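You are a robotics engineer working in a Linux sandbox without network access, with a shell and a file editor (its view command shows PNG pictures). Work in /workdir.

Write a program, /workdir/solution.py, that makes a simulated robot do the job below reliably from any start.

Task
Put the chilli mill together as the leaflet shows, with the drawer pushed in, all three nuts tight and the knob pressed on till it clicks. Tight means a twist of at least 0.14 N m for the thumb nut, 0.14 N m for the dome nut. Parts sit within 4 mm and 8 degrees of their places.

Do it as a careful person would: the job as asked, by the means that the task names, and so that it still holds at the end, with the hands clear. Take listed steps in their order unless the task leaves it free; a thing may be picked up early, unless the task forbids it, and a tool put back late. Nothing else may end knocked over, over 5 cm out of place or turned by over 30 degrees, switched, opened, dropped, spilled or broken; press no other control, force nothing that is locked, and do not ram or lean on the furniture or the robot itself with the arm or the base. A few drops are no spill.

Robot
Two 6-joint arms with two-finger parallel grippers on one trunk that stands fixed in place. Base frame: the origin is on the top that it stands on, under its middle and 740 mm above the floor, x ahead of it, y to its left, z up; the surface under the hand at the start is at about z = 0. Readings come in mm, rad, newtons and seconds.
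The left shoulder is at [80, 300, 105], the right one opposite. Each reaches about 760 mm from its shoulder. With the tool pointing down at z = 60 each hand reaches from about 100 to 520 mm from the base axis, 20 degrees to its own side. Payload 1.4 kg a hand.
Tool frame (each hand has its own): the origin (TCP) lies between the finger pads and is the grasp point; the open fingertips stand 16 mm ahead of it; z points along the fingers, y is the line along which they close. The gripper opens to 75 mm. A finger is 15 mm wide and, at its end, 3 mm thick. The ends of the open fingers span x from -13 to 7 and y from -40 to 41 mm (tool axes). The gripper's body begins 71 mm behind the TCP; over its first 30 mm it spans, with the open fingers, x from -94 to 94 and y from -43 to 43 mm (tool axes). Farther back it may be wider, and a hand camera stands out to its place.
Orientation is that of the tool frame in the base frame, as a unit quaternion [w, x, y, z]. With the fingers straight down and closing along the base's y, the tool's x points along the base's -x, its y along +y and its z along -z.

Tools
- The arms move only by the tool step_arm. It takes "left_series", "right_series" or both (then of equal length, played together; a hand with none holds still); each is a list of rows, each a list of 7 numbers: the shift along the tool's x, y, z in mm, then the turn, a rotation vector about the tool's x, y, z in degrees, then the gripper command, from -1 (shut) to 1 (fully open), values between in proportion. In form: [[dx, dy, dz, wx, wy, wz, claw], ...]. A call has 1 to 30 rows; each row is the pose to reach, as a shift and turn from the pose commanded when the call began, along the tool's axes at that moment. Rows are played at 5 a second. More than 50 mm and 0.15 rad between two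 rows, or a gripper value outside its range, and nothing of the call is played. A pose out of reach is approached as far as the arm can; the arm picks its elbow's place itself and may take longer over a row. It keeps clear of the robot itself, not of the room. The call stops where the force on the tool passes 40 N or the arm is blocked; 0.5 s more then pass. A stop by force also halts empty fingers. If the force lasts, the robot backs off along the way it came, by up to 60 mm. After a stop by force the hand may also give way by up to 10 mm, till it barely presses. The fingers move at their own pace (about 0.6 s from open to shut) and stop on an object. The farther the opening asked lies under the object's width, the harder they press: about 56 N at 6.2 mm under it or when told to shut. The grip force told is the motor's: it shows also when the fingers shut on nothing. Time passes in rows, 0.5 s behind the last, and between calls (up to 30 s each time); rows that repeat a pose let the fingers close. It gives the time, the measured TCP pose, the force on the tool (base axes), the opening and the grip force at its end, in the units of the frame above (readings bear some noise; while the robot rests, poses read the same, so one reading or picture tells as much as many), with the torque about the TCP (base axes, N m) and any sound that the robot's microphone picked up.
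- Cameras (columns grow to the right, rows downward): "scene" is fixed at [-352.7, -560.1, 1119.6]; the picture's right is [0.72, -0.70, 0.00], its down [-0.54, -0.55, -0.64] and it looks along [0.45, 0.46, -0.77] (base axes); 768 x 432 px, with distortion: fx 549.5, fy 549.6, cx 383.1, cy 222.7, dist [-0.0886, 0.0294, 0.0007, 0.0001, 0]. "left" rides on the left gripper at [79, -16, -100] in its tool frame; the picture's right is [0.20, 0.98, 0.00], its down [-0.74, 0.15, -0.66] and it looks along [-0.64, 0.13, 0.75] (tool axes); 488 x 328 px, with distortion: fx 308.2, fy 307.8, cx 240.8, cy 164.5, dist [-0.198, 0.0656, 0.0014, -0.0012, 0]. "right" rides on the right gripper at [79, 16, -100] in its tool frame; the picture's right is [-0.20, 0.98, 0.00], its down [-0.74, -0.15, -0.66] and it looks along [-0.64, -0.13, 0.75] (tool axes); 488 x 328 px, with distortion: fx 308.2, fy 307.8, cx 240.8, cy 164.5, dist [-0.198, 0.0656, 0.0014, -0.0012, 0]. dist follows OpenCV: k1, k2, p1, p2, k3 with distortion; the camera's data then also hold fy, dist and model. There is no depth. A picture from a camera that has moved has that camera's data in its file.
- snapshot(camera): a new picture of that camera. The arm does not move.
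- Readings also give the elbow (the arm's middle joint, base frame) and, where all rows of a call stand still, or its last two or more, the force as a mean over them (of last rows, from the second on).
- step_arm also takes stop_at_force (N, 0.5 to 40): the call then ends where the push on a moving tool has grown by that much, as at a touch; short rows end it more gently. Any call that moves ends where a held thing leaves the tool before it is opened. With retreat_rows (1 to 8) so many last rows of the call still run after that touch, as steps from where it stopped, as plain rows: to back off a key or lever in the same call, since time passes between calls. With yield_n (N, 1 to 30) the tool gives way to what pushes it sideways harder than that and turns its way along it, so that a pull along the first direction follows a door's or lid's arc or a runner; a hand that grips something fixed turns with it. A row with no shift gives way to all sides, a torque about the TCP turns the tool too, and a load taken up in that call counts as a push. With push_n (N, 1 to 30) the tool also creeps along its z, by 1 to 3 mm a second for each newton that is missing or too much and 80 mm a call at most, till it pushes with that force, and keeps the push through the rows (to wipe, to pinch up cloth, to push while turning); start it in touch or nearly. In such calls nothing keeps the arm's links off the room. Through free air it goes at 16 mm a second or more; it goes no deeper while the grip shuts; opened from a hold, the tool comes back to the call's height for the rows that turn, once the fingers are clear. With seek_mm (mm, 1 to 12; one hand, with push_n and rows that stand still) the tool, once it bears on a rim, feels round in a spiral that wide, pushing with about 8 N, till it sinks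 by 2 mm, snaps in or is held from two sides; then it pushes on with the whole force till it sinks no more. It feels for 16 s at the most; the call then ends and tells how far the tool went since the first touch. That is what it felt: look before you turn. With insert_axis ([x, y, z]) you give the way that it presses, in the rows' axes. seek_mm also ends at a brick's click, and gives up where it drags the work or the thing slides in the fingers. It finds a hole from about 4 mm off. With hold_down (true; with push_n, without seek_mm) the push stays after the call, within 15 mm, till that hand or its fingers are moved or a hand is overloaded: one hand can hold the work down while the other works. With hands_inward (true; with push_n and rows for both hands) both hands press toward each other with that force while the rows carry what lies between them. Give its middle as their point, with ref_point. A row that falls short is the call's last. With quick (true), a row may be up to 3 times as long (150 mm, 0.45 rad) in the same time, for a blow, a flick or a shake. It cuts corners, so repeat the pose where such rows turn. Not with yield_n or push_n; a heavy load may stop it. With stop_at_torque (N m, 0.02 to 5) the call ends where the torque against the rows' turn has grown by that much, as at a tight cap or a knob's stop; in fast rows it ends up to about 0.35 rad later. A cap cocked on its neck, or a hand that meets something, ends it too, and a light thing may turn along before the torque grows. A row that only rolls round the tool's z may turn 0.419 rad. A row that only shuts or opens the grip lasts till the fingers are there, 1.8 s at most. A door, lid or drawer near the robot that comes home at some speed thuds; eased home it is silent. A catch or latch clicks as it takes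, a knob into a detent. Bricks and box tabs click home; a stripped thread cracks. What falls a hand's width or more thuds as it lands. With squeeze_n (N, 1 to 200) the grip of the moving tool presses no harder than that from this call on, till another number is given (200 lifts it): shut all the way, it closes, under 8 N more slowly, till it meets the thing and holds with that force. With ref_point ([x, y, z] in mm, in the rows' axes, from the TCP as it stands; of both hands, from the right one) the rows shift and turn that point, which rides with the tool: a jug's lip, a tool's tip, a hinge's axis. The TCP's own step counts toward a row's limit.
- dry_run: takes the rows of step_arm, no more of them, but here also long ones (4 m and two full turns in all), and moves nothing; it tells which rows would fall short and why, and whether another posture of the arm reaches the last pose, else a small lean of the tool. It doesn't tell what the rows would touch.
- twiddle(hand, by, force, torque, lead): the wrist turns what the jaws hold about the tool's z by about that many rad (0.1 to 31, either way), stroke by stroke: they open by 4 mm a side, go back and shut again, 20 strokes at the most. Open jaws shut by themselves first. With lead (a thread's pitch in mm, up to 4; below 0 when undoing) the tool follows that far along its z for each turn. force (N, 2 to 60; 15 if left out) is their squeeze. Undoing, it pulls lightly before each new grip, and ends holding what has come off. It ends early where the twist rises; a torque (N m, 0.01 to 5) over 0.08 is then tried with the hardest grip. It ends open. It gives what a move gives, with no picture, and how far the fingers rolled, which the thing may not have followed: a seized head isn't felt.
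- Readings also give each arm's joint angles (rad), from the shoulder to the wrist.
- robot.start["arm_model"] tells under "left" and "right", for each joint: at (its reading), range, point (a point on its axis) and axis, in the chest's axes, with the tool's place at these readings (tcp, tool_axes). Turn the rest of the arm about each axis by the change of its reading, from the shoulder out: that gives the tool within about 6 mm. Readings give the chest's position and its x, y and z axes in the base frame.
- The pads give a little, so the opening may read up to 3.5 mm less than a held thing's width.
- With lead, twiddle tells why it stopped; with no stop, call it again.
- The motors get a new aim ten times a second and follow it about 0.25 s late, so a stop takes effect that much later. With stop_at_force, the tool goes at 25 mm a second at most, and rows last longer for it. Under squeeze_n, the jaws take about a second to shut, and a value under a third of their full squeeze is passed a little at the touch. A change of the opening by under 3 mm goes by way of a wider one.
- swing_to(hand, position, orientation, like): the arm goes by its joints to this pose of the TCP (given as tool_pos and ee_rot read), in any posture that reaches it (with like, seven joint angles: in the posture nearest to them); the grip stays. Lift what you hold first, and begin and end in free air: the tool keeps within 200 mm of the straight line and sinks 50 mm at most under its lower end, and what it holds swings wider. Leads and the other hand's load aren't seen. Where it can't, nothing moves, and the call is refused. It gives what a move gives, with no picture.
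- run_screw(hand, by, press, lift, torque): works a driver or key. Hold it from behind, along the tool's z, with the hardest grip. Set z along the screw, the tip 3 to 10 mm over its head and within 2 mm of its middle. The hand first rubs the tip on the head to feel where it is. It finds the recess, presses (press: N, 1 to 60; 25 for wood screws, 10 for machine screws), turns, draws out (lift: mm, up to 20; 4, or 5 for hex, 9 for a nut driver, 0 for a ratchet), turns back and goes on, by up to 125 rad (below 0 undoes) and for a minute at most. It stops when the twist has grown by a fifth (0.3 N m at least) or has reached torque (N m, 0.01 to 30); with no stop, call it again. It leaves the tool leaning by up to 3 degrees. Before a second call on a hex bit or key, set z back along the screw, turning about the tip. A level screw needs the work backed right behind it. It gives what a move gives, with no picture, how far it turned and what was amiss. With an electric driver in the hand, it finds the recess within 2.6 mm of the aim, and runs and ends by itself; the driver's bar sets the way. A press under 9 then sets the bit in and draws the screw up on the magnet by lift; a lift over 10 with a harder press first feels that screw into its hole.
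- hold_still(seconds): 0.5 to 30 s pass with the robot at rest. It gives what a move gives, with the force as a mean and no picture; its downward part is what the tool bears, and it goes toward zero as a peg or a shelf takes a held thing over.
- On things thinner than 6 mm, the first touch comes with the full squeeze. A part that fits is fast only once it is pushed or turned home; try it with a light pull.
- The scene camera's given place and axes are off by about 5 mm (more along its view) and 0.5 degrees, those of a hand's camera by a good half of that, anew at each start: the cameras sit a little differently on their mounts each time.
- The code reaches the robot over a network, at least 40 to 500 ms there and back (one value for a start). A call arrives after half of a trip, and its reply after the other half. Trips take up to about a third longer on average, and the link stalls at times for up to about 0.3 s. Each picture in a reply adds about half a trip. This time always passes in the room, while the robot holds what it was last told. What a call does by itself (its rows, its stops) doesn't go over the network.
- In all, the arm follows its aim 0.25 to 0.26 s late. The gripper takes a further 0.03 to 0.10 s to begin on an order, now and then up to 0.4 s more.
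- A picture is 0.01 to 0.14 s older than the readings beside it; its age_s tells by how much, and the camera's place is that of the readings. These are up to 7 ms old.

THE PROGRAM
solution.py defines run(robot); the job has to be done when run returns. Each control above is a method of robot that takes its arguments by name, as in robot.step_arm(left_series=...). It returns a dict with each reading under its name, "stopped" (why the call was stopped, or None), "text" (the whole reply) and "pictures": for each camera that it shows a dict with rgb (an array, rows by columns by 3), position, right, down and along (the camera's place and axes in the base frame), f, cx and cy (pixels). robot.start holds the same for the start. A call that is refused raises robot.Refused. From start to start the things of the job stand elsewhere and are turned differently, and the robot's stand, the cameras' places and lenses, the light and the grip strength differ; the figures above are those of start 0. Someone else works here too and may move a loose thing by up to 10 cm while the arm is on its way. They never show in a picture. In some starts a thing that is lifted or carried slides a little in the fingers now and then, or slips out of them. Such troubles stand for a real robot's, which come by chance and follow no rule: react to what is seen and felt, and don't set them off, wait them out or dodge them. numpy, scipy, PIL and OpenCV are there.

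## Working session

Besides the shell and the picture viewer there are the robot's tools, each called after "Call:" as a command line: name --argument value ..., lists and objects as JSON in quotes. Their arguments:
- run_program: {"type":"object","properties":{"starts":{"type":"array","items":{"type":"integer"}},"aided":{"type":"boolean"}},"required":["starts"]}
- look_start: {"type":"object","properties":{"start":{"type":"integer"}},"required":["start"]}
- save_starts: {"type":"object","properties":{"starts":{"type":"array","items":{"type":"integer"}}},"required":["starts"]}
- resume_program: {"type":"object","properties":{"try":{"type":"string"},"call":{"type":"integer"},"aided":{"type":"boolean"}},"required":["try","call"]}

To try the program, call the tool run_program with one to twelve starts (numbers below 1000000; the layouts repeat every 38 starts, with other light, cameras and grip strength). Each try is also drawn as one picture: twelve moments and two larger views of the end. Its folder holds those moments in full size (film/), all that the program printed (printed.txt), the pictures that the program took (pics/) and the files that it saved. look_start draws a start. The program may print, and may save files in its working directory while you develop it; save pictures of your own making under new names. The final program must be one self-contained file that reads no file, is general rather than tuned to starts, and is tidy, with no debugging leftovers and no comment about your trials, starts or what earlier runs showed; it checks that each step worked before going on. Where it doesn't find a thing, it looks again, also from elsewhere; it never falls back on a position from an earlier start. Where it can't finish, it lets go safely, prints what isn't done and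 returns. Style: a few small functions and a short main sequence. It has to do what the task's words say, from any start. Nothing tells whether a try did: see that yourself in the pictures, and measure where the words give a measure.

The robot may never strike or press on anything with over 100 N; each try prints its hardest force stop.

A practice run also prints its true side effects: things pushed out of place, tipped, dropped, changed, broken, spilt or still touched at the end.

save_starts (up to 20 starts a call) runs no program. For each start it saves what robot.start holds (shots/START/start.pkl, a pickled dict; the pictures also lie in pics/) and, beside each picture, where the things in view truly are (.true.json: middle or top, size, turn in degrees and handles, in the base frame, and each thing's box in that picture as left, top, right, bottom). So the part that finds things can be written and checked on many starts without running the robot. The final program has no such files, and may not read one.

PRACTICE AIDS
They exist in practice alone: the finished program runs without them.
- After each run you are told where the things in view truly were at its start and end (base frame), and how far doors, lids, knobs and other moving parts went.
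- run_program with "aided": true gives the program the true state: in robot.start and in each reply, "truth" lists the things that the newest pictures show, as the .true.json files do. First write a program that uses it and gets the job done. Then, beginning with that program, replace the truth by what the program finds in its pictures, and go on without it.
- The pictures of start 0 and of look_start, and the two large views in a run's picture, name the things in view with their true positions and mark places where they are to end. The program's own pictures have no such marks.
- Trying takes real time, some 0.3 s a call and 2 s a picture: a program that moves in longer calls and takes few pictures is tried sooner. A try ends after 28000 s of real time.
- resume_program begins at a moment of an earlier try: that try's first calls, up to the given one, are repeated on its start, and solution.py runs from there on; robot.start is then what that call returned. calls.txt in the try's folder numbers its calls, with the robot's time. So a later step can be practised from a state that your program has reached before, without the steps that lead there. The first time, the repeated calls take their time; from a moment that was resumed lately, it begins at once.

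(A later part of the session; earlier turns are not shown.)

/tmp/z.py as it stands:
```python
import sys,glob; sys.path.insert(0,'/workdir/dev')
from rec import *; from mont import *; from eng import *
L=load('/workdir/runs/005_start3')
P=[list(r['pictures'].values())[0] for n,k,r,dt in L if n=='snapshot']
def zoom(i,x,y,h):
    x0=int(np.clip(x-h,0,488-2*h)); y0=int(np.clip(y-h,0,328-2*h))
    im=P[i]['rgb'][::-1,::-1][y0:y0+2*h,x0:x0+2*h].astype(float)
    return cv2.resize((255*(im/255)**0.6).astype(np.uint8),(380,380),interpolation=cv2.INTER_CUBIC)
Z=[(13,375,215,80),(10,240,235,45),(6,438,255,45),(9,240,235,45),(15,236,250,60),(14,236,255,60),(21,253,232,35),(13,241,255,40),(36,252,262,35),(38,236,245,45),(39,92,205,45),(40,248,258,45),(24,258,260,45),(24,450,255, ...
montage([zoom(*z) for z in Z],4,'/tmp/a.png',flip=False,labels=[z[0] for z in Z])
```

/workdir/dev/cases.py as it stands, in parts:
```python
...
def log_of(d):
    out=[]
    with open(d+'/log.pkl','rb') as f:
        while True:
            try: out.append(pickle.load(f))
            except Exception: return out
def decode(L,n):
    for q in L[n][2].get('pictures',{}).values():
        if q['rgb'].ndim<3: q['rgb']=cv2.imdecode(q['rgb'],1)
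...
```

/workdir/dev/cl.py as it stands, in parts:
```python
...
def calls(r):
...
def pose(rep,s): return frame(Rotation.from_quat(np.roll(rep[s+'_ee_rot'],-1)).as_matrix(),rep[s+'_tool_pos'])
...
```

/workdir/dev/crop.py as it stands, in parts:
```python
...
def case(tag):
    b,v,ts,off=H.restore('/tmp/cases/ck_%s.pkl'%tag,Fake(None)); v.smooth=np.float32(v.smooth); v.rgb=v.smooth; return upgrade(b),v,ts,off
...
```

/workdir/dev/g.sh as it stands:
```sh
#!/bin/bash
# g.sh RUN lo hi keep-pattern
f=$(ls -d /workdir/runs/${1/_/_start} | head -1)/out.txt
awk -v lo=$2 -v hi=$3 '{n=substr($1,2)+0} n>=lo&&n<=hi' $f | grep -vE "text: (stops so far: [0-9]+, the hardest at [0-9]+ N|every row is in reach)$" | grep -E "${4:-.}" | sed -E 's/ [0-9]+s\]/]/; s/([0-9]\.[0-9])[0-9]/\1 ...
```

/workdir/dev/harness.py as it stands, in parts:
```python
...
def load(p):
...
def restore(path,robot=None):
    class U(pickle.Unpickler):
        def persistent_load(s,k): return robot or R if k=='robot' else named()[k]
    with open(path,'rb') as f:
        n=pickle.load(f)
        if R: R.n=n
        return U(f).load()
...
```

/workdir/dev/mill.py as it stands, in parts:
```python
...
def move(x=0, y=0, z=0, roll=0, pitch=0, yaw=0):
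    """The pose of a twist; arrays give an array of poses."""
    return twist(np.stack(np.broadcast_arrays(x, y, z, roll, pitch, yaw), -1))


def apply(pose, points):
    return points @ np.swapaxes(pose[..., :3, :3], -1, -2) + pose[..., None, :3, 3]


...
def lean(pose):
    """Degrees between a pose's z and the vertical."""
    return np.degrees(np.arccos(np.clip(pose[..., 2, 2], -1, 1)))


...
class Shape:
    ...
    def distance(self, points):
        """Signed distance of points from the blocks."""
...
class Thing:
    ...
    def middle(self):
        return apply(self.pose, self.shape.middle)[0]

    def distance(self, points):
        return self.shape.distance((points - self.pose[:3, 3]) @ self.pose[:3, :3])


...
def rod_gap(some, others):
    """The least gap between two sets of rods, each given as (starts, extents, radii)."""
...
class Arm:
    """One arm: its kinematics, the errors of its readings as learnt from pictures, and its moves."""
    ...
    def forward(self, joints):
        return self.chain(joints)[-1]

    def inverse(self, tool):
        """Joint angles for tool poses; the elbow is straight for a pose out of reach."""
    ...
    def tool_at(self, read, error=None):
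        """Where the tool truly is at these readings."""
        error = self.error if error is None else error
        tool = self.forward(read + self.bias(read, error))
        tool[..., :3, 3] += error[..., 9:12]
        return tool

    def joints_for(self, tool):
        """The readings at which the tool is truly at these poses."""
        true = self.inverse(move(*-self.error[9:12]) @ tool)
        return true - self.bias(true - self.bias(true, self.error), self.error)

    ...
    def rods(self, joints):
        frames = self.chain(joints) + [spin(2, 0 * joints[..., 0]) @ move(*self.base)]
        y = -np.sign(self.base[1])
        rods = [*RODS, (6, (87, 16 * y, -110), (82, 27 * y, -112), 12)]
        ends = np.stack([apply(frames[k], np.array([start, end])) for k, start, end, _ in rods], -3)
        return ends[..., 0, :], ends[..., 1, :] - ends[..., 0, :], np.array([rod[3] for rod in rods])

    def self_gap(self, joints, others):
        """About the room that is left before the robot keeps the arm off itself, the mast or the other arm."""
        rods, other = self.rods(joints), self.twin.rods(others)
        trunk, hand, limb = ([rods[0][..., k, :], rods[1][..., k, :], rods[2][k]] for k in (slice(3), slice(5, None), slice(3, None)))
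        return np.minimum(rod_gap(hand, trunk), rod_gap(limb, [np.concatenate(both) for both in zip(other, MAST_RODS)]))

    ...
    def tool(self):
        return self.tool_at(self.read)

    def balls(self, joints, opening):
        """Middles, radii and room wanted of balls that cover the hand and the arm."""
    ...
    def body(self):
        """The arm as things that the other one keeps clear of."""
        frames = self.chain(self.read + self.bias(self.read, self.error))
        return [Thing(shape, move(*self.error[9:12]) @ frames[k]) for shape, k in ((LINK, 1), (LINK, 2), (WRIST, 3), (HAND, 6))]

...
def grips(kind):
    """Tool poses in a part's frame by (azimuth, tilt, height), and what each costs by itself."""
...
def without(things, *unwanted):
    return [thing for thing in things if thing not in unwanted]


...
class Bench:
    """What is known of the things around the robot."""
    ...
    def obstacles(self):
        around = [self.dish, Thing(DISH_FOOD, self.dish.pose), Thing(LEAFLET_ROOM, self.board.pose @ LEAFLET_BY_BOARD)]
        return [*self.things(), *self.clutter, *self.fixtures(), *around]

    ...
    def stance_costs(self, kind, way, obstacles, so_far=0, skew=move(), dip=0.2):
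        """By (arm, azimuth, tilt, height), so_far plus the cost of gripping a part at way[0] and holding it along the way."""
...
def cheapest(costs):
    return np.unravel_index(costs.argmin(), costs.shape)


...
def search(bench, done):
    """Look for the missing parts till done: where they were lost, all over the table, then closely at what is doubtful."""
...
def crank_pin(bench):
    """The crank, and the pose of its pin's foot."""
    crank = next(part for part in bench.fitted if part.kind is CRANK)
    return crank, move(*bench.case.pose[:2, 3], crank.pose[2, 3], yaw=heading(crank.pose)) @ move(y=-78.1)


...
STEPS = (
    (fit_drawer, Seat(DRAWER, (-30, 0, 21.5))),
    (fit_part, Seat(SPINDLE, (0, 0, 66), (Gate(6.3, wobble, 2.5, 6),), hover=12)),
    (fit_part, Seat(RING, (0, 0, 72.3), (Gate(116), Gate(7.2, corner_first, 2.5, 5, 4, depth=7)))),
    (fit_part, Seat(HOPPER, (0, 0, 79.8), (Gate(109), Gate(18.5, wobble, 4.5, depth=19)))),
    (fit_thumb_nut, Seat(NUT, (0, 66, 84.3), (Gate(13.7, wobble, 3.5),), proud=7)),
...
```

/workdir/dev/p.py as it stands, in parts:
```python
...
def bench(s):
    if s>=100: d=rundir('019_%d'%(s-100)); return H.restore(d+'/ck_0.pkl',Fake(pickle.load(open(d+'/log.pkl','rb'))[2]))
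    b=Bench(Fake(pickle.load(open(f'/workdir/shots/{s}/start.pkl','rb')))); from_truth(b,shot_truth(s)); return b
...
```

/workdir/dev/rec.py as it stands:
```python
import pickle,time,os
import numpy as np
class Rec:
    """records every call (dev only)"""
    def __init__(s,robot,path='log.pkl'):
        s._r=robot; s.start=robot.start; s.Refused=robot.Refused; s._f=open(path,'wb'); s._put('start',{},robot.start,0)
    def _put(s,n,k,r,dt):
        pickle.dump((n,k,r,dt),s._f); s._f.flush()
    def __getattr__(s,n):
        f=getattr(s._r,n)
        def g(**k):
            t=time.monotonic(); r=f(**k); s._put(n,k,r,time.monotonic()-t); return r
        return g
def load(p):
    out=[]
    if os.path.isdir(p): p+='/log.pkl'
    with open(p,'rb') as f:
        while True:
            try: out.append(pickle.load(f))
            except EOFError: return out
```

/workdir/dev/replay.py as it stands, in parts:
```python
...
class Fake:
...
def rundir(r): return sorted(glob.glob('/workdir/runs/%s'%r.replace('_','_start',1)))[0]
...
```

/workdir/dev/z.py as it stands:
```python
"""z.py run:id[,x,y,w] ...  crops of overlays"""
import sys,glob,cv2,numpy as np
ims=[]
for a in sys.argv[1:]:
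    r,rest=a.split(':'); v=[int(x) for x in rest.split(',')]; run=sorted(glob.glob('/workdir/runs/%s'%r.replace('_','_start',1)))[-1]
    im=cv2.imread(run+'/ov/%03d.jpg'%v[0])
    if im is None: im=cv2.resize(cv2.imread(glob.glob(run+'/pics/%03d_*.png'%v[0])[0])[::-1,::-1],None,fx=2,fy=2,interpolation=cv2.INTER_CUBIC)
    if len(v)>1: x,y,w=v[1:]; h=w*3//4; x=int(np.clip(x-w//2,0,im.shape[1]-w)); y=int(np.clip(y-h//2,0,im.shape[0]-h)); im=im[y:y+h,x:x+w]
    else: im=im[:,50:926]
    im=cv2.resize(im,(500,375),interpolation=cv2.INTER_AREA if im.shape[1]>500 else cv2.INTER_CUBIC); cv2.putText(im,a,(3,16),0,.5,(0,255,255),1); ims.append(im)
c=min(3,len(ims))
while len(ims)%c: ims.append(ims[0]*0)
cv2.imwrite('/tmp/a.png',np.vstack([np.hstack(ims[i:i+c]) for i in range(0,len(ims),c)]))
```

```bash
cd /workdir/dev; for d in ../runs/024_start* ../runs/022_start*; do echo -n "${d##*/}: "; awk '/STEP 10 knob/{f=1} f' $d/out.txt | grep -E "  load knob|press [0-9]|heard" | sed -E 's/.*load knob \[ *([-0-9.]+) +([-0-9.]+) +([-0-9.]+).*/\3/; s/.*press ([0-9]+).*/P\1/; s/.*heard: ([a-z]+).*/\1/' | awk '{ if ($1+0>150 || $1 ~ /^[A-Za-z]/) printf "%s ",$1}' | sed -E 's/([0-9]\.[0-9])[0-9]/\1/g' | cut -c1-200; echo; done; python z.py 024_148:868 024_148:895 024_148:898 024_148:906 024_148:989 024_148:1022
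```

```text
024_start114: 219.2 195.9 195.3 174.0 snap P6 171.5 172.3 171.8 171.6 171.3 

024_start117: 215.8 196.1 195.3 175.8 snap P6 170.7 171.1 171.1 170.9 170.9 170.9 

024_start120: 216.0 196.2 195.6 194.7 174.2 snap P6 171.6 171.0 171.2 171.3 

024_start122: 215.2 195.6 195.1 172.8 snap P6 170.2 

024_start125: 
024_start128: 215.5 194.2 196.8 194.9 194.6 189.0 196.1 194.6 196.4 196.2 178.1 snap P6 170.6 

024_start131: 
024_start137: 220.3 196.4 179.2 snap P6 171.0 170.6 

024_start139: 216.1 194.6 194.6 195.0 174.6 snap P6 171.8 171.7 P6 170.6 P12 170. P18 169.5 170.6 171.4 

024_start146: 216.6 196.5 177.1 snap P6 171.7 171.7 

024_start148: 221.7 196.0 196.5 187.6 P6 188.0 P12 187.8 P18 187.6 P24 187.6 P30 182.8 thud 215.4 199.6 195.2 187.6 P6 187.6 P12 188.2 P18 188.2 P24 178.8 P30 165.6 171.6 172.0 170.0 171.1 thud 213.6 195.1 198.4 19

024_start150: 223.2 197.1 196.3 177.7 snap P6 171.3 171.7 

022_start103: 216.7 197.1 179.1 P6 171.3 snap P12 170.5 172.1 

022_start107: 
022_start113: 219.6 196.1 177.3 snap P6 171.1 170.7 

022_start42: 218.7 196.2 196.2 195.9 174.3 snap P6 170.8 171.4 

022_start47: 218.1 195.3 196.1 194.1 176.3 snap P6 171.0 

022_start48: 219.1 197.3 174.5 snap P6 171.6 171.6 172.0 

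022_start50: 
022_start62: 
022_start66: 
022_start71: 220. 197.4 196.5 177.2 snap P6 171.1 170.9 170.5 P6 170.8 P12 169.7 P18 168.8 169.5 169.8 

022_start77: 218.9 195.5 176.7 snap P6 170.8 171.2 171.0 

022_start89: 217.6 197.4 174.2 snap P6 170.6 170.1 170.4 
```

View /tmp/a.png

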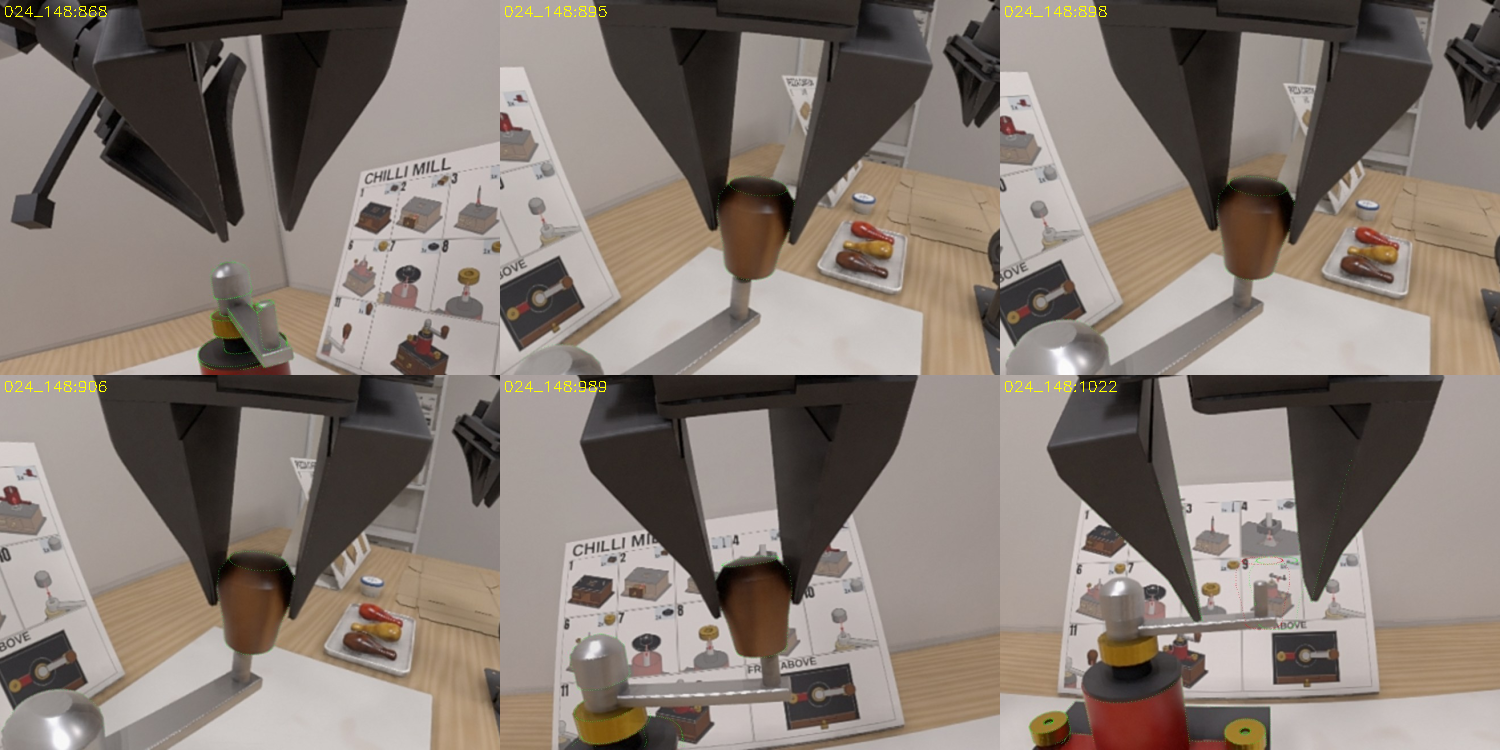

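```bash
cd /workdir/dev; ./g.sh 024_148 378 420 . 200 | grep -v "sight\|identify\|recognise" | sed -E 's/(spindle|hopper|lid|ring)\[[^]]*\] y-?[0-9]+ t[0-9]+ ?//g' | head -60; python cl.py 024_148:378:398; ./g.sh 024_148 500 522 . 200 | grep -v "sight\|identify\|recognise" | sed -E 's/(spindle|hopper|lid|ring)\[[^]]*\] y-?[0-9]+ t[0-9]+ ?//g' | head -60; python cl.py 024_148:508:520
```

```text
[379] let go [317.5 179.8 154.4]
[380] fit thumb nut s67 l290 [0.1 0.2 -0.0 -0.1 0.1 -0.0] at [321.7 179.2 94.3] lean 0.2 yaw 0.4
[380] HEIGHT 0.2 nut[315 176 102] y104 t0 nut[147 -167 8] y73 t0 nut[289 -144 20] y-35 t0
[380] DONE 4 thumb nut
[380] CHECKPOINT 5
[380] STEP 5 thumb nut
[380] plan ['thumb nut'] -> left 0.4 tilt 15 az -160
[387] fit thumb nut s72 l254 [0.5 -0.9 0.3 0.0 0.1 -0.0] at [155.6 -165.0 0.1] lean 0.2 yaw 0.4
[387] approach ['thumb nut'] -> True
[390] settle 3 miss [-0.2 0.1 -0.6] slack 0.2 
[391] fit thumb nut s75 l325 [-0.2 -1.0 1.3 0.0 0.3 -0.3] at [155.3 -166.0 1.4] lean 0.3 yaw 0.1
[394] fit thumb nut s71 l280 [-0.1 0.0 -0.4 0.1 -0.0 0] at [154.8 -163.2 28.9] lean 0.3 yaw 0.3
[394] load thumb nut [-169.0 -275.1 19.0 0.1 0.2 -0.0] nut[315 176 102] y104 t0 nut[146 -166 34] y73 t0 nut[289 -144 20] y-35 t0
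[395] text: left hand out of reach, approached as far as the arm can: row 5 (row 5: the arm would meet the other arm; short by 35.0 mm and 0.0 rad)
[395] TROUBLE a place is out of reach for the left arm
[397] text: left hand out of reach, approached as far as the arm can: row 2 (row 2: the arm would meet the other arm; short by 20.0 mm and 0.02 rad)
[399] text: left hand out of reach, approached as far as the arm can: row 1 (row 1: the arm would meet the other arm; short by 35.0 mm and 0.0 rad)
[401] text: left hand out of reach, approached as far as the arm can: row 2 (row 2: the arm would meet the other arm; short by 38.0 mm and 0.07 rad)
[402] text: left hand out of reach, approached as far as the arm can: row 1 (row 1: the arm would meet the other arm; short by 14.0 mm and 0.02 rad)
[403] text: left hand out of reach, approached as far as the arm can: row 1 (row 1: the arm would meet the other arm; short by 27.0 mm and 0.0 rad)
[404] text: left hand out of reach, approached as far as the arm can: row 1 (row 1: the arm would meet the other arm; short by 27.0 mm and 0.0 rad)
[405] text: left hand out of reach, approached as far as the arm can: row 1 (row 1: the arm would meet the other arm; short by 26.0 mm and 0.0 rad)
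[406] text: left hand out of reach, approached as far as the arm can: row 1 (row 1: the arm would meet the other arm; short by 27.0 mm and 0.0 rad)
[407] text: left hand out of reach, approached as far as the arm can: row 1 (row 1: the arm would meet the other arm; short by 28.0 mm and 0.0 rad)
[408] text: left hand out of reach, approached as far as the arm can: row 1 (row 1: the arm would meet the other arm; short by 27.0 mm and 0.0 rad)
[409] text: left hand out of reach, approached as far as the arm can: row 1 (row 1: the arm would meet the other arm; short by 26.0 mm and 0.0 rad)
[410] text: left hand out of reach, approached as far as the arm can: row 1 (row 1: the arm would meet the other arm; short by 12.0 mm and 0.0 rad) | heard: thud
[411] text: left hand out of reach, approached as far as the arm can: row 1 (row 1: the arm would meet the other arm; short by 12.0 mm and 0.0 rad)
[412] text: left hand out of reach, approached as far as the arm can: row 1 (row 1: the arm would meet the other arm; short by 25.0 mm and 0.0 rad)
[413] text: left hand out of reach, approached as far as the arm can: row 1 (row 1: the arm would meet the other arm; short by 36.0 mm and 0.0 rad)
[413] TROUBLE in recover a place is out of reach for the left arm
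[413] STEP inspect
[413] DONE inspect
[413] CHECKPOINT 5_413
[413] STEP 5 thumb nut
[413] close_look [162 -180 9]
024_148
378 l 2 at [306.7 166.1 127.1] off [-0.4  0.8 -0.8] [4 1 1 2 5 5] F [-0.8  0.2 -0.2] w 37.0 slack 0.78 
379 l 4 at [308.  165.9 167.3] off [ 1.7  0.4 -1.1] [  6  -9  16 -22   5   7] F [-1.1  0.4 -1.5] w 37.0 slack 0.62 
385 l 2 at [307.7 166.  167.7] off [-0.3  1.3 -0.8] [4 0 1 3 2 5] F [ 0.2  1.  -0.4] w 51.3 slack 0.62 
386 l 21 at [ 140.4 -174.4   74.7] off [-0.3 -2.1 14.9] [  4 -22 -14  15  19 -22] F [0.7 0.  1. ] w 51.3 slack 0.27 
388 l 5 at [ 132.9 -179.7   33.1] off [ 7.7  1.1 14.2] [ 10 -30 -10  23 -18  -2] F [0.7 1.  2.5] w 51.3 slack 0.26 
389 l 2 at [ 132.5 -181.5   32.7] off [5.1 9.9 5.4] [ 11 -33  26  22 -17 -13] F [-1.7  5.5  0.3] w 51.3 slack 0.26 
390 l 2 at [ 132.4 -184.3   32.6] off [1.3 8.2 7. ] [ 10 -28  19  25   7 -12] F [-1.5  5.2  1.1] w 51.3 slack 0.27 
392 l 2 at [ 132.5 -185.1   33.5] off [ 1.6  1.4 -1.4] [5 2 2 3 2 1] F [-0.2  1.4  0.5] w 23.6 slack 0.26 
393 l 5 at [ 132.6 -183.1   61.3] off [  1.4   3.9 -23.1] [  5  29  38 -29   0   3] F [-0.5  1.2 -1.5] w 23.6 slack 0.27 
395 l 30 at [ 132.2 -181.4  205.6] off [ -99.3 -254.   -17.4] [  -69   641  -690   -32   484 -2940] F [ 0.  -0.4 -1.4] w 23.6 slack 0.09 
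396 l 0 at [ 132.4 -181.4  204.5] off [ 0.2  0.  -1.1] [ 1  5 -5  4  0  3] F [-0.3  0.1 -0.4] w 23.6 slack 0.08 
397 l 5 at [ 133.7 -184.8  219.2] off [  5.   -5.3 -40.4] [ -1  56  44 -16 -26  29] F [-1.   2.4 -2. ] w 23.6 slack 0.07 
398 l 0 at [ 133.9 -185.1  219.1] off [ 0.2 -0.3 -0.1] [ 0  2 -3  1  0  0] F [ 0.4 -0.4 -0.7] w 23.6 slack 0.07 
[500] stroke T [-0.0 0 0.0] w 24.7
[501] fit thumb nut s71 l293 [-0.3 -0.2 -0.6 -0.0 -0.1 0] at [322.1 46.8 96.5] lean 0.1 yaw 0.4
[501] HEIGHT 2.3 nut[315 176 102] y104 t0 nut[315 44 104] y-42 t0 nut[289 -144 20] y-35 t0
[502] stroke T [-0.0 0.0 0.0] w 22.9
[503] fit thumb nut s73 l240 [-0.3 -0.1 -0.3 0.0 -0.0 -0] at [322.1 46.9 96.1] lean 0.1 yaw 0.4
[503] HEIGHT 2.0 nut[315 176 102] y104 t0 nut[315 44 104] y-156 t0 nut[289 -144 20] y-35 t0
[504] stroke T [-0.0 0.0 0.0] w 24.6
[505] fit thumb nut s73 l286 [-0.3 -0.2 -0.2 -0.0 -0.1 -0.0] at [322.1 46.8 95.9] lean 0.2 yaw 0.4
[505] HEIGHT 1.7 nut[315 176 102] y104 t0 nut[315 44 104] y89 t0 nut[289 -144 20] y-35 t0
[506] stroke T [-0.0 0.0 0.0] w 23.1
[507] fit thumb nut s72 l248 [-0.2 -0.1 -0.3 0.0 -0.1 -0] at [322.2 46.8 95.6] lean 0.1 yaw 0.4
[507] HEIGHT 1.4 nut[315 176 102] y104 t0 nut[315 44 103] y-21 t0 nut[289 -144 20] y-35 t0
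[508] stroke T [-0.0 0.0 0.0] w 24.3
[509] fit thumb nut s71 l259 [-0.5 -0.1 -0.2 -0.0 -0.0 0] at [321.9 46.8 95.3] lean 0.1 yaw 0.4
[509] HEIGHT 1.1 nut[315 176 102] y104 t0 nut[315 44 103] y-138 t0 nut[289 -144 20] y-35 t0
[512] fit thumb nut s71 l314 [-0.2 0.0 0.0 -0.0 0.0 -0.0] at [322.1 47.0 95.3] lean 0.1 yaw 0.3
[512] HEIGHT 1.1 nut[315 176 102] y104 t0 nut[315 44 103] y-135 t0 nut[289 -144 20] y-35 t0
[518] TROUBLE the right arm does not get to its place
[518] STEP inspect
[518] close_look [322 47 103]
[521] fit thumb nut s73 l232 [-0.3 0.8 -0.3 0.3 -0.0 0.1] at [322.1 47.9 94.9] lean 0.4 yaw 0.5
[521] CONFIRMED thumb nut nut[315 176 102] y104 t0 nut[315 44 103] y-135 t0
[521] DONE inspect
[521] CHECKPOINT 5_521
[521] STEP 5 thumb nut
[521] best_stroke right 8 tilt 38
024_148
508 r 20 at [308.5  48.9 119.9] off [-1.7 -1.7  6.3] [ -3 -28  16 -18 -19 -67] F [-1.3 -3.1  1.4] w 24.3 slack 0.58 
510 r 2 at [309.3  48.5 118.5] off [-1.4 -1.6 -3.7] [ 1  2 10  2  2 14] F [ 0.1 -2.8 -0.5] w 34.3 slack 0.57 
511 r 24 at [317.4  38.  117. ] off [-1.8  0.3  2.9] [ 11 -23  20 -21  20  18] F [-3.8 -1.4 -1.8] w 34.3 slack 0.38 
513 r 2 at [315.5  34.  118. ] off [ 1.8  5.5 -8.8] [ 10  28  -9 -11   7 -13] F [ 0.9  0.7 -0.3] w 34.3 slack 0.36 
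514 r 2 at [317.6  38.1 116.9] off [-4.5 -9.   3.6] [ -2 -24  14  25  18  15] F [-2.3 -1.7 -0.8] w 34.3 slack 0.36 
515 r 2 at [320.   38.7 118. ] off [-3.8  4.2 -8.4] [  9  33 -17  18 -12 -17] F [3.1 1.3 0.5] w 34.3 slack 0.37 
516 r 2 at [316.6  38.5 117.4] off [ 5.5  6.9 -8. ] [  2  35 -19 -16  -4 -14] F [ 3.2  1.8 -0.1] w 34.3 slack 0.37 
517 r 2 at [317.2  35.9 117. ] off [-2.9  3.1 -9.1] [  8  34 -16  12  -5  15] F [0.9 2.3 0.6] w 34.3 slack 0.37 
518 r 2 at [318.4  40.4 121.7] off [-5.2 -3.2 -4.8] [ -1   4  11  18 -12 -13] F [-1.2 -1.  -1.5] w 34.3 slack 0.37 
519 r 2 at [318.3  40.4 121.8] off [-0.4 -0.  -2.3] [ 1  1  8 -7  0  4] F [0.1 0.8 0.6] w 74.5 slack 0.37 
520 r 6 at [319.4   4.1 172.3] off [ -0.3   2.9 -14.9] [  0  21  29 -22 -16 -15] F [-1.5 -0.8 -2.3] w 74.5 slack 0.33 
```

```bash
cd /workdir/dev; cat > /tmp/q.py <<'E'
import sys; sys.path.insert(0,'/workdir/dev')
from cl import *
import re,glob
np.set_printoptions(precision=2,suppress=True)
def pairs(a,q,o):
    A,B=a.rods(q),a.twin.rods(o); out=[]
    for i in range(3,len(A[2])):
        for j in range(len(B[2])):
            out.append((float(rod_gap([A[0][i:i+1],A[1][i:i+1],A[2][i:i+1]],[B[0][j:j+1],B[1][j:j+1],B[2][j:j+1]])),i,j))
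    return [(round(g),i,j) for g,i,j in sorted(out)[:3]]
for d in sorted(glob.glob('/workdir/runs/02[234]_*')):
    if 'meet the other' not in open(d+'/out.txt').read(): continue
    L=calls(d); b=Bench(Fake(L[0][2])); last=-9
    for n,(name,k,rep,_) in enumerate(L):
        m=re.search(r'(\w+) hand out of reach.*meet the other arm; short by ([\d.]+)',rep.get('text',''))
        if m and n-last>12:
            last=n; a=b.arms[m[1]=='right']; q=a.inverse(pose(rep,a.side)); o=a.twin.inverse(pose(rep,a.twin.side))
            print(d[-12:],n,m[1],m[2],'gap %.0f'%a.self_gap(q,o),pairs(a,q,o),q,o,rep[a.twin.side+'_elbow'],rep[a.side+'_elbow'])
E
OPENBLAS_NUM_THREADS=1 python /tmp/q.py
```

```text
s/023_start7 521 right 5.0 gap 8 [(8, 7, 2), (49, 6, 0), (49, 7, 0)] [ 1.34 -0.66  0.31  1.55 -0.34 -0.69] [ 0.95 -2.07  1.44  1.72 -0.03 -0.  ] [-5.0, 211.9, 338.1] [110.0, -74.6, 269.3]
024_start125 529 right 26.0 gap 17 [(17, 7, 3), (18, 6, 3), (63, 9, 3)] [ 1.32 -1.07  0.37  1.08 -0.42 -0.44] [ 0.94 -2.07  1.44  1.74 -0.01 -0.04] [-0.3, 212.5, 337.2] [97.1, -155.3, 334.3]
024_start125 632 right 9.0 gap 28 [(28, 7, 3), (54, 7, 2), (62, 10, 3)] [ 1.31 -1.    0.42  1.53 -0.39 -0.58] [ 0.95 -2.06  1.44  1.74 -0.01 -0.01] [-0.8, 215.3, 339.0] [101.8, -144.2, 327.2]
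024_start125 756 right 12.0 gap 16 [(16, 7, 3), (46, 7, 2), (51, 10, 3)] [ 1.32 -1.04  0.58  1.33 -0.41 -0.56] [ 0.96 -2.06  1.43  1.73  0.    0.  ] [-0.7, 215.6, 338.1] [100.2, -148.2, 328.7]
024_start125 770 right 16.0 gap 18 [(18, 7, 3), (47, 7, 2), (51, 10, 3)] [ 1.32 -1.04  0.57  1.33 -0.41 -0.55] [ 0.96 -2.06  1.44  1.73 -0.    0.  ] [0.7, 215.9, 338.7] [100.2, -148.2, 328.7]
024_start125 931 right 5.0 gap 22 [(22, 7, 3), (22, 6, 3), (70, 9, 3)] [ 1.31 -1.06  0.34  1.1  -0.42 -0.43] [ 0.97 -2.06  1.44  1.73  0.   -0.01] [4.2, 215.4, 339.0] [99.1, -154.9, 332.7]
024_start131 820 right 8.0 gap -16 [(-16, 7, 3), (4, 7, 2), (41, 4, 3)] [ 1.46 -1.16  0.93  1.29 -0.26 -0.49] [ 0.97 -2.06  1.44  1.73 -0.    0.  ] [0.0, 214.8, 339.7] [76.2, -176.5, 346.9]
024_start131 834 right 12.0 gap -15 [(-15, 7, 3), (4, 7, 2), (40, 4, 3)] [ 1.46 -1.16  0.94  1.28 -0.26 -0.5 ] [ 0.97 -2.06  1.45  1.73 -0.01  0.  ] [-1.4, 215.8, 338.3] [76.2, -176.5, 346.9]
024_start148 395 left 35.0 gap 18 [(18, 11, 3), (54, 11, 2), (80, 8, 2)] [-1.24 -0.95  0.56  1.69  0.3  -1.86] [-0.98 -2.07  1.46  1.74 -0.02 -0.02] [0.9, -211.2, 337.6] [117.2, 133.7, 321.8]
024_start148 408 left 27.0 gap 24 [(24, 11, 3), (74, 11, 2), (77, 6, 2)] [-1.24 -0.94  0.44  1.7   0.3  -1.87] [-0.98 -2.07  1.46  1.74 -0.02 -0.02] [0.9, -211.2, 337.6] [115.0, 133.5, 315.9]
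```

```bash
cd /workdir/dev; for r in 020_66 022_66 022_103 020_65 019_27; do echo == $r; ./g.sh $r 0 3000 'MILL|STEP|TROUBLE' 140 | grep -v inspect | tr '\n' ';' | cut -c1-900; echo; done; ls /workdir/shots | wc -l; python - <<'E'
import json
for s in (27,28,37):
    T=json.load(open('/workdir/shots/%d/pics/000_scene.true.json'%s)); T=T if isinstance(T,list) else T.get('things',T)
    print(s,[(t['name'],t['centre']) for t in T if t['name'] in('mill case','mill drawer','burr spindle','mill hopper')])
    import pickle; st=pickle.load(open('/workdir/shots/%d/start.pkl'%s,'rb')); print(st['chest position'],st['left_tool_pos'],st['right_tool_pos'],st['arm_model']['left']['point'][0],st['arm_model']['right']['point'][0])
E
```

```text
== 020_66
[0] STEP survey;[7] MILL [303.1 512.1 9.9 0 0.0 0.0];[17] STEP 0 drawer;[106] STEP 1 spindle;[148] STEP 2 burr ring;[217] STEP 3 hopper;[230] TROUBLE the hopper is not in the fingers;[233] STEP 3 hopper;[266] STEP 4 thumb nut;[390] STEP 5 thumb nut;[499] STEP 6 lid;[520] TROUBLE the left arm was stopped on its way;[523] STEP 6 lid;[570] STEP 7 spacer ring;[603] STEP 8 crank;[603] TROUBLE no grip on the crank leads to its place;[603] STEP 8 crank;[603] TROUBLE no grip on the crank leads to its place;[603] STEP 8 crank;[603] TROUBLE no grip on the crank leads to its place;[603] STEP 8 crank;[603] TROUBLE no grip on the crank leads to its place;[603] STEP 8 crank;[603] TROUBLE no grip on the crank leads to its place;[603] STEP 8 crank;[603] TROUBLE no grip on the crank leads to its place;[603] STEP 8 crank;[603] TROUBLE no grip on the crank leads to its place;[603] STEP 8 crank;[603] TROUBL

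== 022_66
[0] STEP survey;[7] MILL [303.1 512.1 9.9 -0 0.0 0.0];[17] STEP 0 drawer;[84] STEP 1 spindle;[115] STEP 2 burr ring;[131] TROUBLE the left arm was stopped on its way;[137] STEP 2 burr ring;[161] TROUBLE no grip on the burr ring leads to its place;[163] STEP 2 burr ring;[163] TROUBLE no grip on the burr ring leads to its place;[165] STEP 2 burr ring;[165] TROUBLE no grip on the burr ring leads to its place;[167] STEP 2 burr ring;[167] TROUBLE no grip on the burr ring leads to its place;[169] STEP 2 burr ring;[169] TROUBLE no grip on the burr ring leads to its place;[171] STEP 2 burr ring;[171] TROUBLE no grip on the burr ring leads to its place;[173] STEP 2 burr ring;[173] TROUBLE no grip on the burr ring leads to its place;[175] STEP make_room;[175] STEP make_room;

== 022_103
[0] STEP survey;[7] MILL [318.5 403.8 9.9 -0 0.0 -0.3];[27] STEP 0 drawer;[103] TROUBLE the left arm was stopped on its way;[106] STEP 0 drawer;[173] TROUBLE the drawer is not in the fingers;[176] STEP 0 drawer;[392] TROUBLE the drawer cannot be picked up;[392] STEP 0 drawer;[593] TROUBLE the drawer cannot be picked up;[593] STEP 0 drawer;[629] STEP 1 spindle;[662] STEP 2 burr ring;[714] STEP 3 hopper;[751] STEP 4 thumb nut;[856] STEP 5 thumb nut;[969] STEP 6 lid;[1003] STEP 7 spacer ring;[1036] STEP 8 crank;[1069] STEP 9 dome nut;[1329] STEP 10 knob;[1371] STEP make_room;[1371] STEP make_room;

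== 020_65
[0] STEP survey;[7] MILL [308.5 412.5 9.9 -0 0 0.3];[28] STEP 0 drawer;[59] TROUBLE the left arm does not get to its place;[59] STEP 0 drawer;[124] STEP 1 spindle;[159] STEP 2 burr ring;[195] STEP 3 hopper;[230] STEP 4 thumb nut;[340] STEP 5 thumb nut;[451] STEP 6 lid;[489] STEP 7 spacer ring;[529] STEP 8 crank;[577] STEP 9 dome nut;[734] STEP 10 knob;[769] STEP make_room;[769] STEP make_room;

== 019_27
[0] STEP S;[7] MILL [326 423.1 10.0 -0 -0.0 -0.2];[32] STEP 0 drawer;[160] TROUBLE the left arm does not get to its place;

38
27 [('mill drawer', [352.0, 777.0, 31.0]), ('mill hopper', [265.0, 124.0, 39.0]), ('mill case', [310.0, 410.0, 59.0])]
[0.1, 0.0, 105.1] [399.5, 291.7, 117.2] [308.1, -292.8, 123.8] [60.0, 300.0, -40.9] [60.0, -300.0, -40.9]
28 [('mill drawer', [167.0, 675.0, 30.0]), ('burr spindle', [395.0, 655.0, 71.0]), ('mill hopper', [420.0, 250.0, 39.0]), ('mill case', [310.0, 510.0, 59.0])]
[0.1, 0.1, 105.2] [400.2, 293.1, 117.6] [307.6, -293.9, 124.8] [60.0, 300.0, -40.9] [60.0, -300.0, -40.9]
37 [('mill drawer', [339.0, 557.0, 31.0]), ('burr spindle', [395.0, 355.0, 71.0]), ('mill hopper', [410.0, 56.0, 39.0]), ('mill case', [310.0, 210.0, 59.0])]
[-0.1, -0.1, 105.1] [400.3, 293.1, 125.3] [398.2, -292.4, 119.3] [60.0, 300.0, -40.9] [60.0, -300.0, -40.9]
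```

```bash
cd /workdir/dev; cat p.py; cat truth.py | head -60; cat replay.py | head -40
```

```text
import sys; sys.path.insert(0,'/workdir/dev')
from replay import *
import pickle,time
def way(b,seat):
    G=b.case.pose@move(*seat.place)
    return G@move([-64,-103,-103],[0,18,-18],[0,5,5],yaw=[0,-11,11]) if seat.kind is DRAWER else lifted(G,seat.gates[0].height+seat.hover+6)
def after(b,p,G):
    a=lean(G); h=unit(np.cross((0,0,1),G[:3,2])); f=0 if a<=p.kind.tipping else 90 if abs(a-90)<16 else a; m=apply(G,p.shape.middle)[0]
    return b.resting(p.shape,move(*m)@twist([0,0,0,*(f-a)*h])@move(*-m)@G)
def bench(s):
    if s>=100: d=rundir('019_%d'%(s-100)); return H.restore(d+'/ck_0.pkl',Fake(pickle.load(open(d+'/log.pkl','rb'))[2]))
    b=Bench(Fake(pickle.load(open(f'/workdir/shots/{s}/start.pkl','rb')))); from_truth(b,shot_truth(s)); return b
if __name__=='__main__':
  for s in map(int,sys.argv[1:]):
    b=bench(s); out=[]; t=time.time()
    for f,seat in STEPS:
        kind=seat.kind; ps=[p for p in b.loose if p.kind is kind]; G=b.case.pose@move(*seat.place)
        if not ps: out.append('-'); b.fitted.append(Thing(kind.shape,G,kind)); continue
        p=ps[0]; txt=kind.name[:3]
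        try:
            for k in range(3):
                c=plan(b,p,way(b,seat)); txt+=' %s%.0f/%d'%(c.arm.side[0],c.cost,180-lean(c.tool))
                if c.final and c.cost<BLOCKED: break
                txt+='s%d>%d'%(lean(c.skew),lean(c.goal)); p.pose=after(b,p,c.goal)
                if c.cost>=BLOCKED: raise Trouble
        except Trouble: txt+=' XXX'
        if not(c.final and c.cost<3 and k==0): out.append(txt)
        b.loose.remove(p); p.pose=G; b.fitted.append(p)
    print(s,'%.0fs'%(time.time()-t),' | '.join(out),flush=True)
import json,glob,numpy as np
import mill; from mill import *
NAMES={'burr ring':(RING,(0,0,9)),'burr spindle':(SPINDLE,(0,0,61)),'crank knob':(KNOB,(0,0,18)),'dome nut':(DOME,(0,0,10)),'hopper lid':(LID,(0,0,10.5)),'mill crank':(CRANK,(0,-37.5,13)),'mill drawer':(DRAWER,(5.6,0,21)),'mill hopper':(HOPPER,(0,0,29)),'spacer ring':(SPACER,(0,0,5.5)),'thumb nut':(NUT,(0,0,7.5))}
def shot_truth(s):
    out=[]
    for f in sorted(glob.glob(f'/workdir/shots/{s}/pics/*.true.json')):
        out+=json.load(open(f))['things']
    return out
def from_truth(b,truth):
    seen=set(); b.loose=[]
    for t in truth:
        key=(t['name'],*np.round(t['centre']))
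        if key in seen: continue
        seen.add(key); P=move(*t['centre'],yaw=wrap(t['yaw']+90))
        if t['name']=='mill case': b.case=Thing(CASE,P@move(5.5,0,-49))
        elif 'board' in t['name']: b.board=Thing(BOARD,P@move(z=-5)); b.dish=Thing(DISH,b.board.pose@DISH_BY_BOARD)
        elif t['name'] in NAMES:
            k,c=NAMES[t['name']]
            if t.get('tilt'): P=move(*t['centre'])@move(pitch=-t['tilt'])@move(yaw=wrap(t['yaw']+90))
            b.loose.append(Thing(k.shape,P@move(*-np.array(c)),k))
import sys,glob,os; sys.path.insert(0,'/workdir/dev')
import harness as H, mill
from mill import *
from truth import *
class Fake:
    def __init__(s,start): s.start=start
def rundir(r): return sorted(glob.glob('/workdir/runs/%s'%r.replace('_','_start',1)))[0]
def replay(r,upto=10**9):
    """yields (n, bench, arm, view, truth) for each hand snapshot; bench holds the truth of the start"""
    L=H.load(rundir(r)); start=L[0][2]; b=Bench(Fake(start)); s=int(r.split('_')[1])
    from_truth(b,(start.get('truth') or [])+shot_truth(s%38))
    for n,(name,k,rep,_) in enumerate(L):
        if n>upto: break
        for a in b.arms:
            if a.side+'_ee_rot' in rep:
                a.read=a.inverse(frame(Rotation.from_quat(np.roll(rep[a.side+'_ee_rot'],-1)).as_matrix(),rep[a.side+'_tool_pos'])); a.opening=rep[a.side+'_width']
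        if name=='snapshot' and k['camera']!='scene':
            a=b.arms[k['camera']=='right']; v=View(rep['pictures'][a.side]); a.read=a.inverse(v.pose@inv(a.stated_mount)); a.anchor(v)
            yield n,b,a,v,rep.get('truth',[])
def sheet(ims,c=2,path='/tmp/a.png'):
    while len(ims)%c: ims.append(ims[0]*0)
    cv2.imwrite(path,np.vstack([np.hstack(ims[i:i+c]) for i in range(0,len(ims),c)]))
```

```bash
cd /workdir/dev; cat > /tmp/q2.py <<'E'
import sys; sys.path.insert(0,'/workdir/dev')
from p import *
for s in (0,37,27,28):
    b=bench(s); b.loose=[]
    for f,seat in STEPS[:10]: b.fitted.append(Thing(seat.kind.shape,b.case.pose@move(*seat.place),seat.kind))
    goal=b.case.pose@move(0,0,177); holder=b.arms[1]; print(s,holder.lengths,holder.offset,holder.shoulder,holder.limits)
    crank,pin=crank_pin(b); tools,own=grips(CRANK_PIN)
    turning=[Thing(HAND, goal @ move(z=20, yaw=yaw) @ move(pitch=150)) for yaw in (-20, -90)]
    costs=b.stance_costs(CRANK_PIN,[pin],without(b.obstacles(),crank)+turning,own,dip=-0.3)[1]
    t=tools[cheapest(costs)]; print(s,costs.min(),180-lean(t),holder.joints_for(pin@t))
    q=np.array([np.arctan2(*(pin[1::-1,3]-holder.base[1::-1])),-0.15,0.25,0,0,0]); print('straight',holder.forward(q)[:3,3],pin[:3,3])
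E
OPENBLAS_NUM_THREADS=1 python /tmp/q2.py;  grep -A12 "STEP 9" ../runs/022_start103/out.txt | cut -c1-200
```

```text
0 [264.07 252.24  74.04] [ 44.01  -0.04 166.3 ] (np.float64(20.002249873451746), np.float64(105.0)) (array([-2.8 , -3.11,  0.25, -1.3 , -1.54, -2.06]), array([2.8 , 0.49, 2.81, 1.78, 1.54, 2.06]))
0 1.3353086419753084 60.000000000000014 [ 0.42 -1.83  1.79  0.84 -0.8  -0.64]
straight [627.85 215.24  51.49] [315.5 -68.1 174.3]
37 [264.06 252.25  73.97] [ 44.05  -0.04 166.32] (np.float64(20.000999975001257), np.float64(105.1)) (array([-2.8 , -3.11,  0.25, -1.3 , -1.54, -2.06]), array([2.8 , 0.49, 2.81, 1.78, 1.54, 2.06]))
37 1.3353086419753084 60.000000000000014 [ 1.03 -1.43  1.48  0.47 -0.01 -0.01]
straight [450.38 359.8   51.56] [315.5 131.9 174.3]
27 [264.07 252.25  73.98] [ 44.01  -0.07 166.39] (np.float64(20.000999975001243), np.float64(105.1)) (array([-2.8 , -3.11,  0.25, -1.3 , -1.54, -2.06]), array([2.8 , 0.49, 2.81, 1.78, 1.54, 2.06]))
27 2.3336692901982006 75.0 [ 1.18 -0.82  0.82  0.26 -0.04 -0.01]
straight [347.54 410.96  51.59] [315.5 331.9 174.3]
28 [264.04 252.33  74.06] [ 43.95   0.05 166.32] (np.float64(20.000999975001243), np.float64(105.2)) (array([-2.8 , -3.11,  0.25, -1.3 , -1.54, -2.06]), array([2.8 , 0.49, 2.81, 1.78, 1.54, 2.06]))
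28 8.209776119776262 105.0 [ 1.24 -0.31  0.38 -0.33  0.02 -0.  ]
straight [312.76 424.22  51.74] [315.5 431.9 174.3]
[1069 1830s] STEP 9 dome nut
[1069 1830s] plan ['dome nut'] -> left 0.3 tilt 30 az 50
[1070 1830s]   text: every row is in reach
[1071 1830s]   text: every row is in reach
[1072 1830s]   text: every row is in reach
[1073 1830s]   text: every row is in reach
[1076 1837s]    sight left s64 l1493 [ 2.47 -1.08  0.72 -0.17  0.11  0.09]
[1076 1837s]    fit dome nut s67 l150 [-0.94  0.74  0.08 -0.04  0.07  0.69] at [458.08 234.21   9.87] lean 0.1 yaw 0.7
[1076 1837s] approach ['dome nut'] -> True
[1082 1847s]      settle 6 miss [-2.41 -0.31  0.77] slack 0.78
[1083 1847s]    sight left s61 l1318 [-1.15  0.72  0.86 -0.17 -0.05 -0.39]
[1083 1847s]    fit dome nut s57 l180 [-0.18  0.49 -0.23 -0.03 -0.06  0.43] at [457.91 234.69   9.71] lean 0.1 yaw 1.1
[1089 1855s]      settle 6 miss [ 2.91 -0.17  0.95] slack 0.81
```

```bash
cd /workdir/dev; f(){ ./g.sh $1 $2 $3 . 190 | grep -v "sight\|identify\|recognise" | sed -E 's/(spindle|hopper|lid|nut)\[[^]]*\] y-?[0-9]+ t[0-9]+ ?//g'; echo; }; for r in 122 139 137; do ./g.sh 024_$r 0 3000 'STEP|TROUBLE|heard' 100 | grep -v "inspect" | tr '\n' ';'; echo; echo; done; f 024_125 60 92
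```

```text
[0] STEP survey;[104] STEP 0 drawer;[166] STEP 1 spindle;[247] STEP 2 burr ring;[284] STEP 3 hopper;[326] STEP 4 thumb nut;[431] STEP 5 thumb nut;[565] STEP 6 lid;[600] STEP 7 spacer ring;[600] TROUBLE no grip on the spacer ring leads to its place;[600] STEP 7 spacer ring;[655] STEP 8 crank;[660] TROUBLE there is no free way for the right arm;[660] STEP 8 crank;[717] STEP 9 dome nut;[854] STEP 10 knob;[884] text: heard: snap;[888] STEP make_room;[889] STEP make_room;

[0] STEP survey;[42] STEP 0 drawer;[54] TROUBLE the knob is in the drawer's way;[54] STEP 0 drawer;[131] STEP 1 spindle;[158] STEP 2 burr ring;[185] TROUBLE the burr ring has slid in the fingers;[199] STEP 2 burr ring;[241] STEP 3 hopper;[289] STEP 4 thumb nut;[399] STEP 5 thumb nut;[510] STEP 6 lid;[549] STEP 7 spacer ring;[577] STEP 8 crank;[604] TROUBLE the crank has slid in the fingers;[618] STEP 8 crank;[631] TROUBLE there is no free way for the left arm;[631] STEP 8 crank;[667] STEP 9 dome nut;[812] STEP 10 knob;[848] text: heard: snap;[861] TROUBLE the knob is not on its seat;[861] STEP 10 knob;[892] STEP make_room;[893] STEP make_room;

[0] STEP survey;[43] STEP 0 drawer;[103] STEP 1 spindle;[151] STEP 2 burr ring;[187] STEP 3 hopper;[231] STEP 4 thumb nut;[347] STEP 5 thumb nut;[457] STEP 6 lid;[493] STEP 7 spacer ring;[544] STEP 8 crank;[644] TROUBLE the crank does not go down;[656] STEP 8 crank;[691] STEP 9 dome nut;[839] STEP 10 knob;[867] text: heard: snap;[876] STEP make_room;[876] STEP make_room;

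[60] CHECKPOINT v60
[60] LIKELIEST drawer [347 195 31] lean 0 -> drawer [347 196 30] lean 0 0.5 | TRUE ([345.0, 200.0, 31.0], 0)
[60] plan ['drawer'] -> left 2.2 tilt 30 az 0
[67] fit drawer s61 l1200 [-0.6 -2.2 0.1 -0.0 0.0 0.0] at [348.0 198.9 9.7] lean 0.1 yaw -105.4
[67] approach ['drawer'] -> True
[71] settle 4 miss [-1.2 -0.2 -0.3] slack 0.3 
[72] fit drawer s58 l1487 [1.2 -7.4 -0.0 -0.2 0.1 3.3] at [348.9 191.4 9.8] lean 0.3 yaw -102.1
[76] settle 4 miss [0.0 0.3 -0.8] slack 0.4 
[77] fit drawer s56 l1495 [0.0 -0.5 -0.2 -0.0 0.0 0.0] at [348.9 190.8 9.6] lean 0.1 yaw -102.1
[80] fit drawer s59 l1493 [-0.1 0.0 0.1 -0.0 -0.1 0.1] at [348.8 190.3 38.8] lean 0.3 yaw -102.2
[80] load drawer [32.0 184.5 28.7 -0.3 0.0 -102.6] drawer[346 191 60] y168 t0 
[80] TROUBLE there is no free way for the left arm
[83] fit drawer s60 l1495 [-0 0.0 -0.0 -0.0 -0.0 0] at [307.7 208.9 36.6] lean 0.4 yaw -90.3
[83] load drawer [-8.9 203.4 26.5 0.4 -0.1 -90.7] drawer[306 211 58] y179 t1 
[85] settle 2 miss [0.1 0.5 -0.2] slack 0.5 
[86] fit drawer s59 l1494 [0.1 -0 -0.0 -0.0 0.1 0.0] at [305.7 211.6 16.0] lean 0.4 yaw -89.9
[86] load drawer [-10.8 206.1 5.9 0.2 0.3 -90.3] drawer[304 213 37] y180 t1 
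[89] let go [306.6 216.7 80.2]
[90] fit drawer s59 l1115 [-0.7 0.5 0.1 -0.1 0.1 0.4] at [305.3 211.8 9.6] lean 0.2 yaw -89.7
[90] STEP inspect
[90] DONE inspect
[90] CHECKPOINT 0_90
[90] STEP 0 drawer
[90] close_look [305 206 30]
```

```bash
cd /workdir/dev; cp -r src src_024; cp mill.py /tmp/mill_024.py; cat > again.py <<'E'
"""replay a logged run from a checkpoint; at(run,ck,hook) """
from cases import *
class Stop(Exception): pass
class Play:
    Refused=type('Refused',(Exception,),{})
    def __init__(s,L,n): s.L=L; s.n=n; s.start=L[0][2]; s.until=10**9
    def __getattr__(s,name):
        if name.startswith('__'): raise AttributeError
        def g(**k):
            if s.n>=s.until: raise Stop
            s.n+=1; e=s.L[s.n]; assert e[0]==name,(s.n,e[0],name); decode(s.L,s.n); return e[2]
        return g
def at(run,ck,until=10**9):
    d=rundir(run); L=log_of(d); f=d+'/ck_%s.pkl'%ck; R=Play(L,pickle.load(open(f,'rb'))); R.until=until; b=H.restore(f,R)
    mill.Arm.settle=H._settle; H.log=lambda *a:0; H.QUIET[0]=True
    return b,R,STEPS[int(str(ck).split('_')[0])]
E
cat > /tmp/q3.py <<'E'
import sys; sys.path.insert(0,'/workdir/dev')
from again import *
rt=Bench.route
def route(s,arm,goal):
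    try: return rt(s,arm,goal)
    except Trouble:
        print(R.n,arm.side,'from',arm.tool[:3,3],'to',arm.tool_at(goal)[:3,3],'open',arm.opening,arm.load and arm.load.kind.name)
        for tag,q in(('start',arm.read),('goal',goal)):
            pts,rad,room=arm.balls(q,arm.opening)
            if arm.load:
                c=apply(arm.tool_at(q)@arm.grip,arm.load.shape.points[::len(arm.load.shape.points)//60]); pts=np.r_[pts,c]; rad=np.r_[rad,[0]*len(c)]
            g=[(round(float((t.distance(pts)-rad).min()),1),t.kind.name if t.kind else i,int((t.distance(pts)-rad).argmin()),t.middle.round().tolist()) for i,t in enumerate(without(s.obstacles()+arm.twin.body(),arm.load))]
            print('  ',tag,len(pts),sorted(g,key=lambda x:x[0])[:3],(np.minimum(pts[:,2],s.board.distance(pts))-rad).min())
        raise Stop
Bench.route=route
for run,ck in(('024_125',0),('024_122',8),('024_139','8_618')):
    b,R,(f,seat)=at(run,ck)
    try: f(b,seat)
    except Stop: pass
E
OPENBLAS_NUM_THREADS=1 python /tmp/q3.py
```

```text
80 left from [350.06 195.74  67.6 ] to [178.75   4.43  80.33] open 55.1 drawer
   start 163 [(8.6, 'spindle', 64, [397.0, 150.0, 71.0]), (20.5, 15, 91, [58.0, 297.0, 70.0]), (32.7, 'lid', 138, [421.0, 246.0, 22.0])] 29.992394129969636
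   goal 163 [(-4.8, 13, 87, [-2.0, -3.0, 60.0]), (8.3, 14, 87, [-105.0, -3.0, 362.0]), (13.6, 0, 116, [313.0, 6.0, 59.0])] 42.89999276793794
660 right from [279.43  -6.92 193.71] to [140.42 125.32  62.26] open 47.3 None
   start 101 [(22.4, 'spacer ring', 0, [315.0, 18.0, 169.0]), (25.0, 33, 91, [48.0, -291.0, 70.0]), (30.5, 'spindle', 16, [315.0, 18.0, 137.0])] 164.95837743476815
   goal 101 [(-8.1, 37, 100, [20.0, 274.0, 219.0]), (15.7, 33, 91, [48.0, -291.0, 70.0]), (30.8, 38, 98, [44.0, 309.0, 414.0])] 45.31403513399119
631 left from [158.96 425.43 244.85] to [ 163.61 -169.08   72.54] open 47.6 None
   start 101 [(10.7, 15, 91, [57.0, 296.0, 70.0]), (129.5, 12, 91, [62.0, 186.0, 17.0]), (154.0, 14, 94, [-105.0, -4.0, 362.0])] 150.7442152890124
   goal 101 [(13.3, 15, 91, [57.0, 296.0, 70.0]), (17.2, 20, 100, [31.0, -270.0, 216.0]), (40.6, 23, 100, [114.0, -389.0, 357.0])] 47.53916372949201
```

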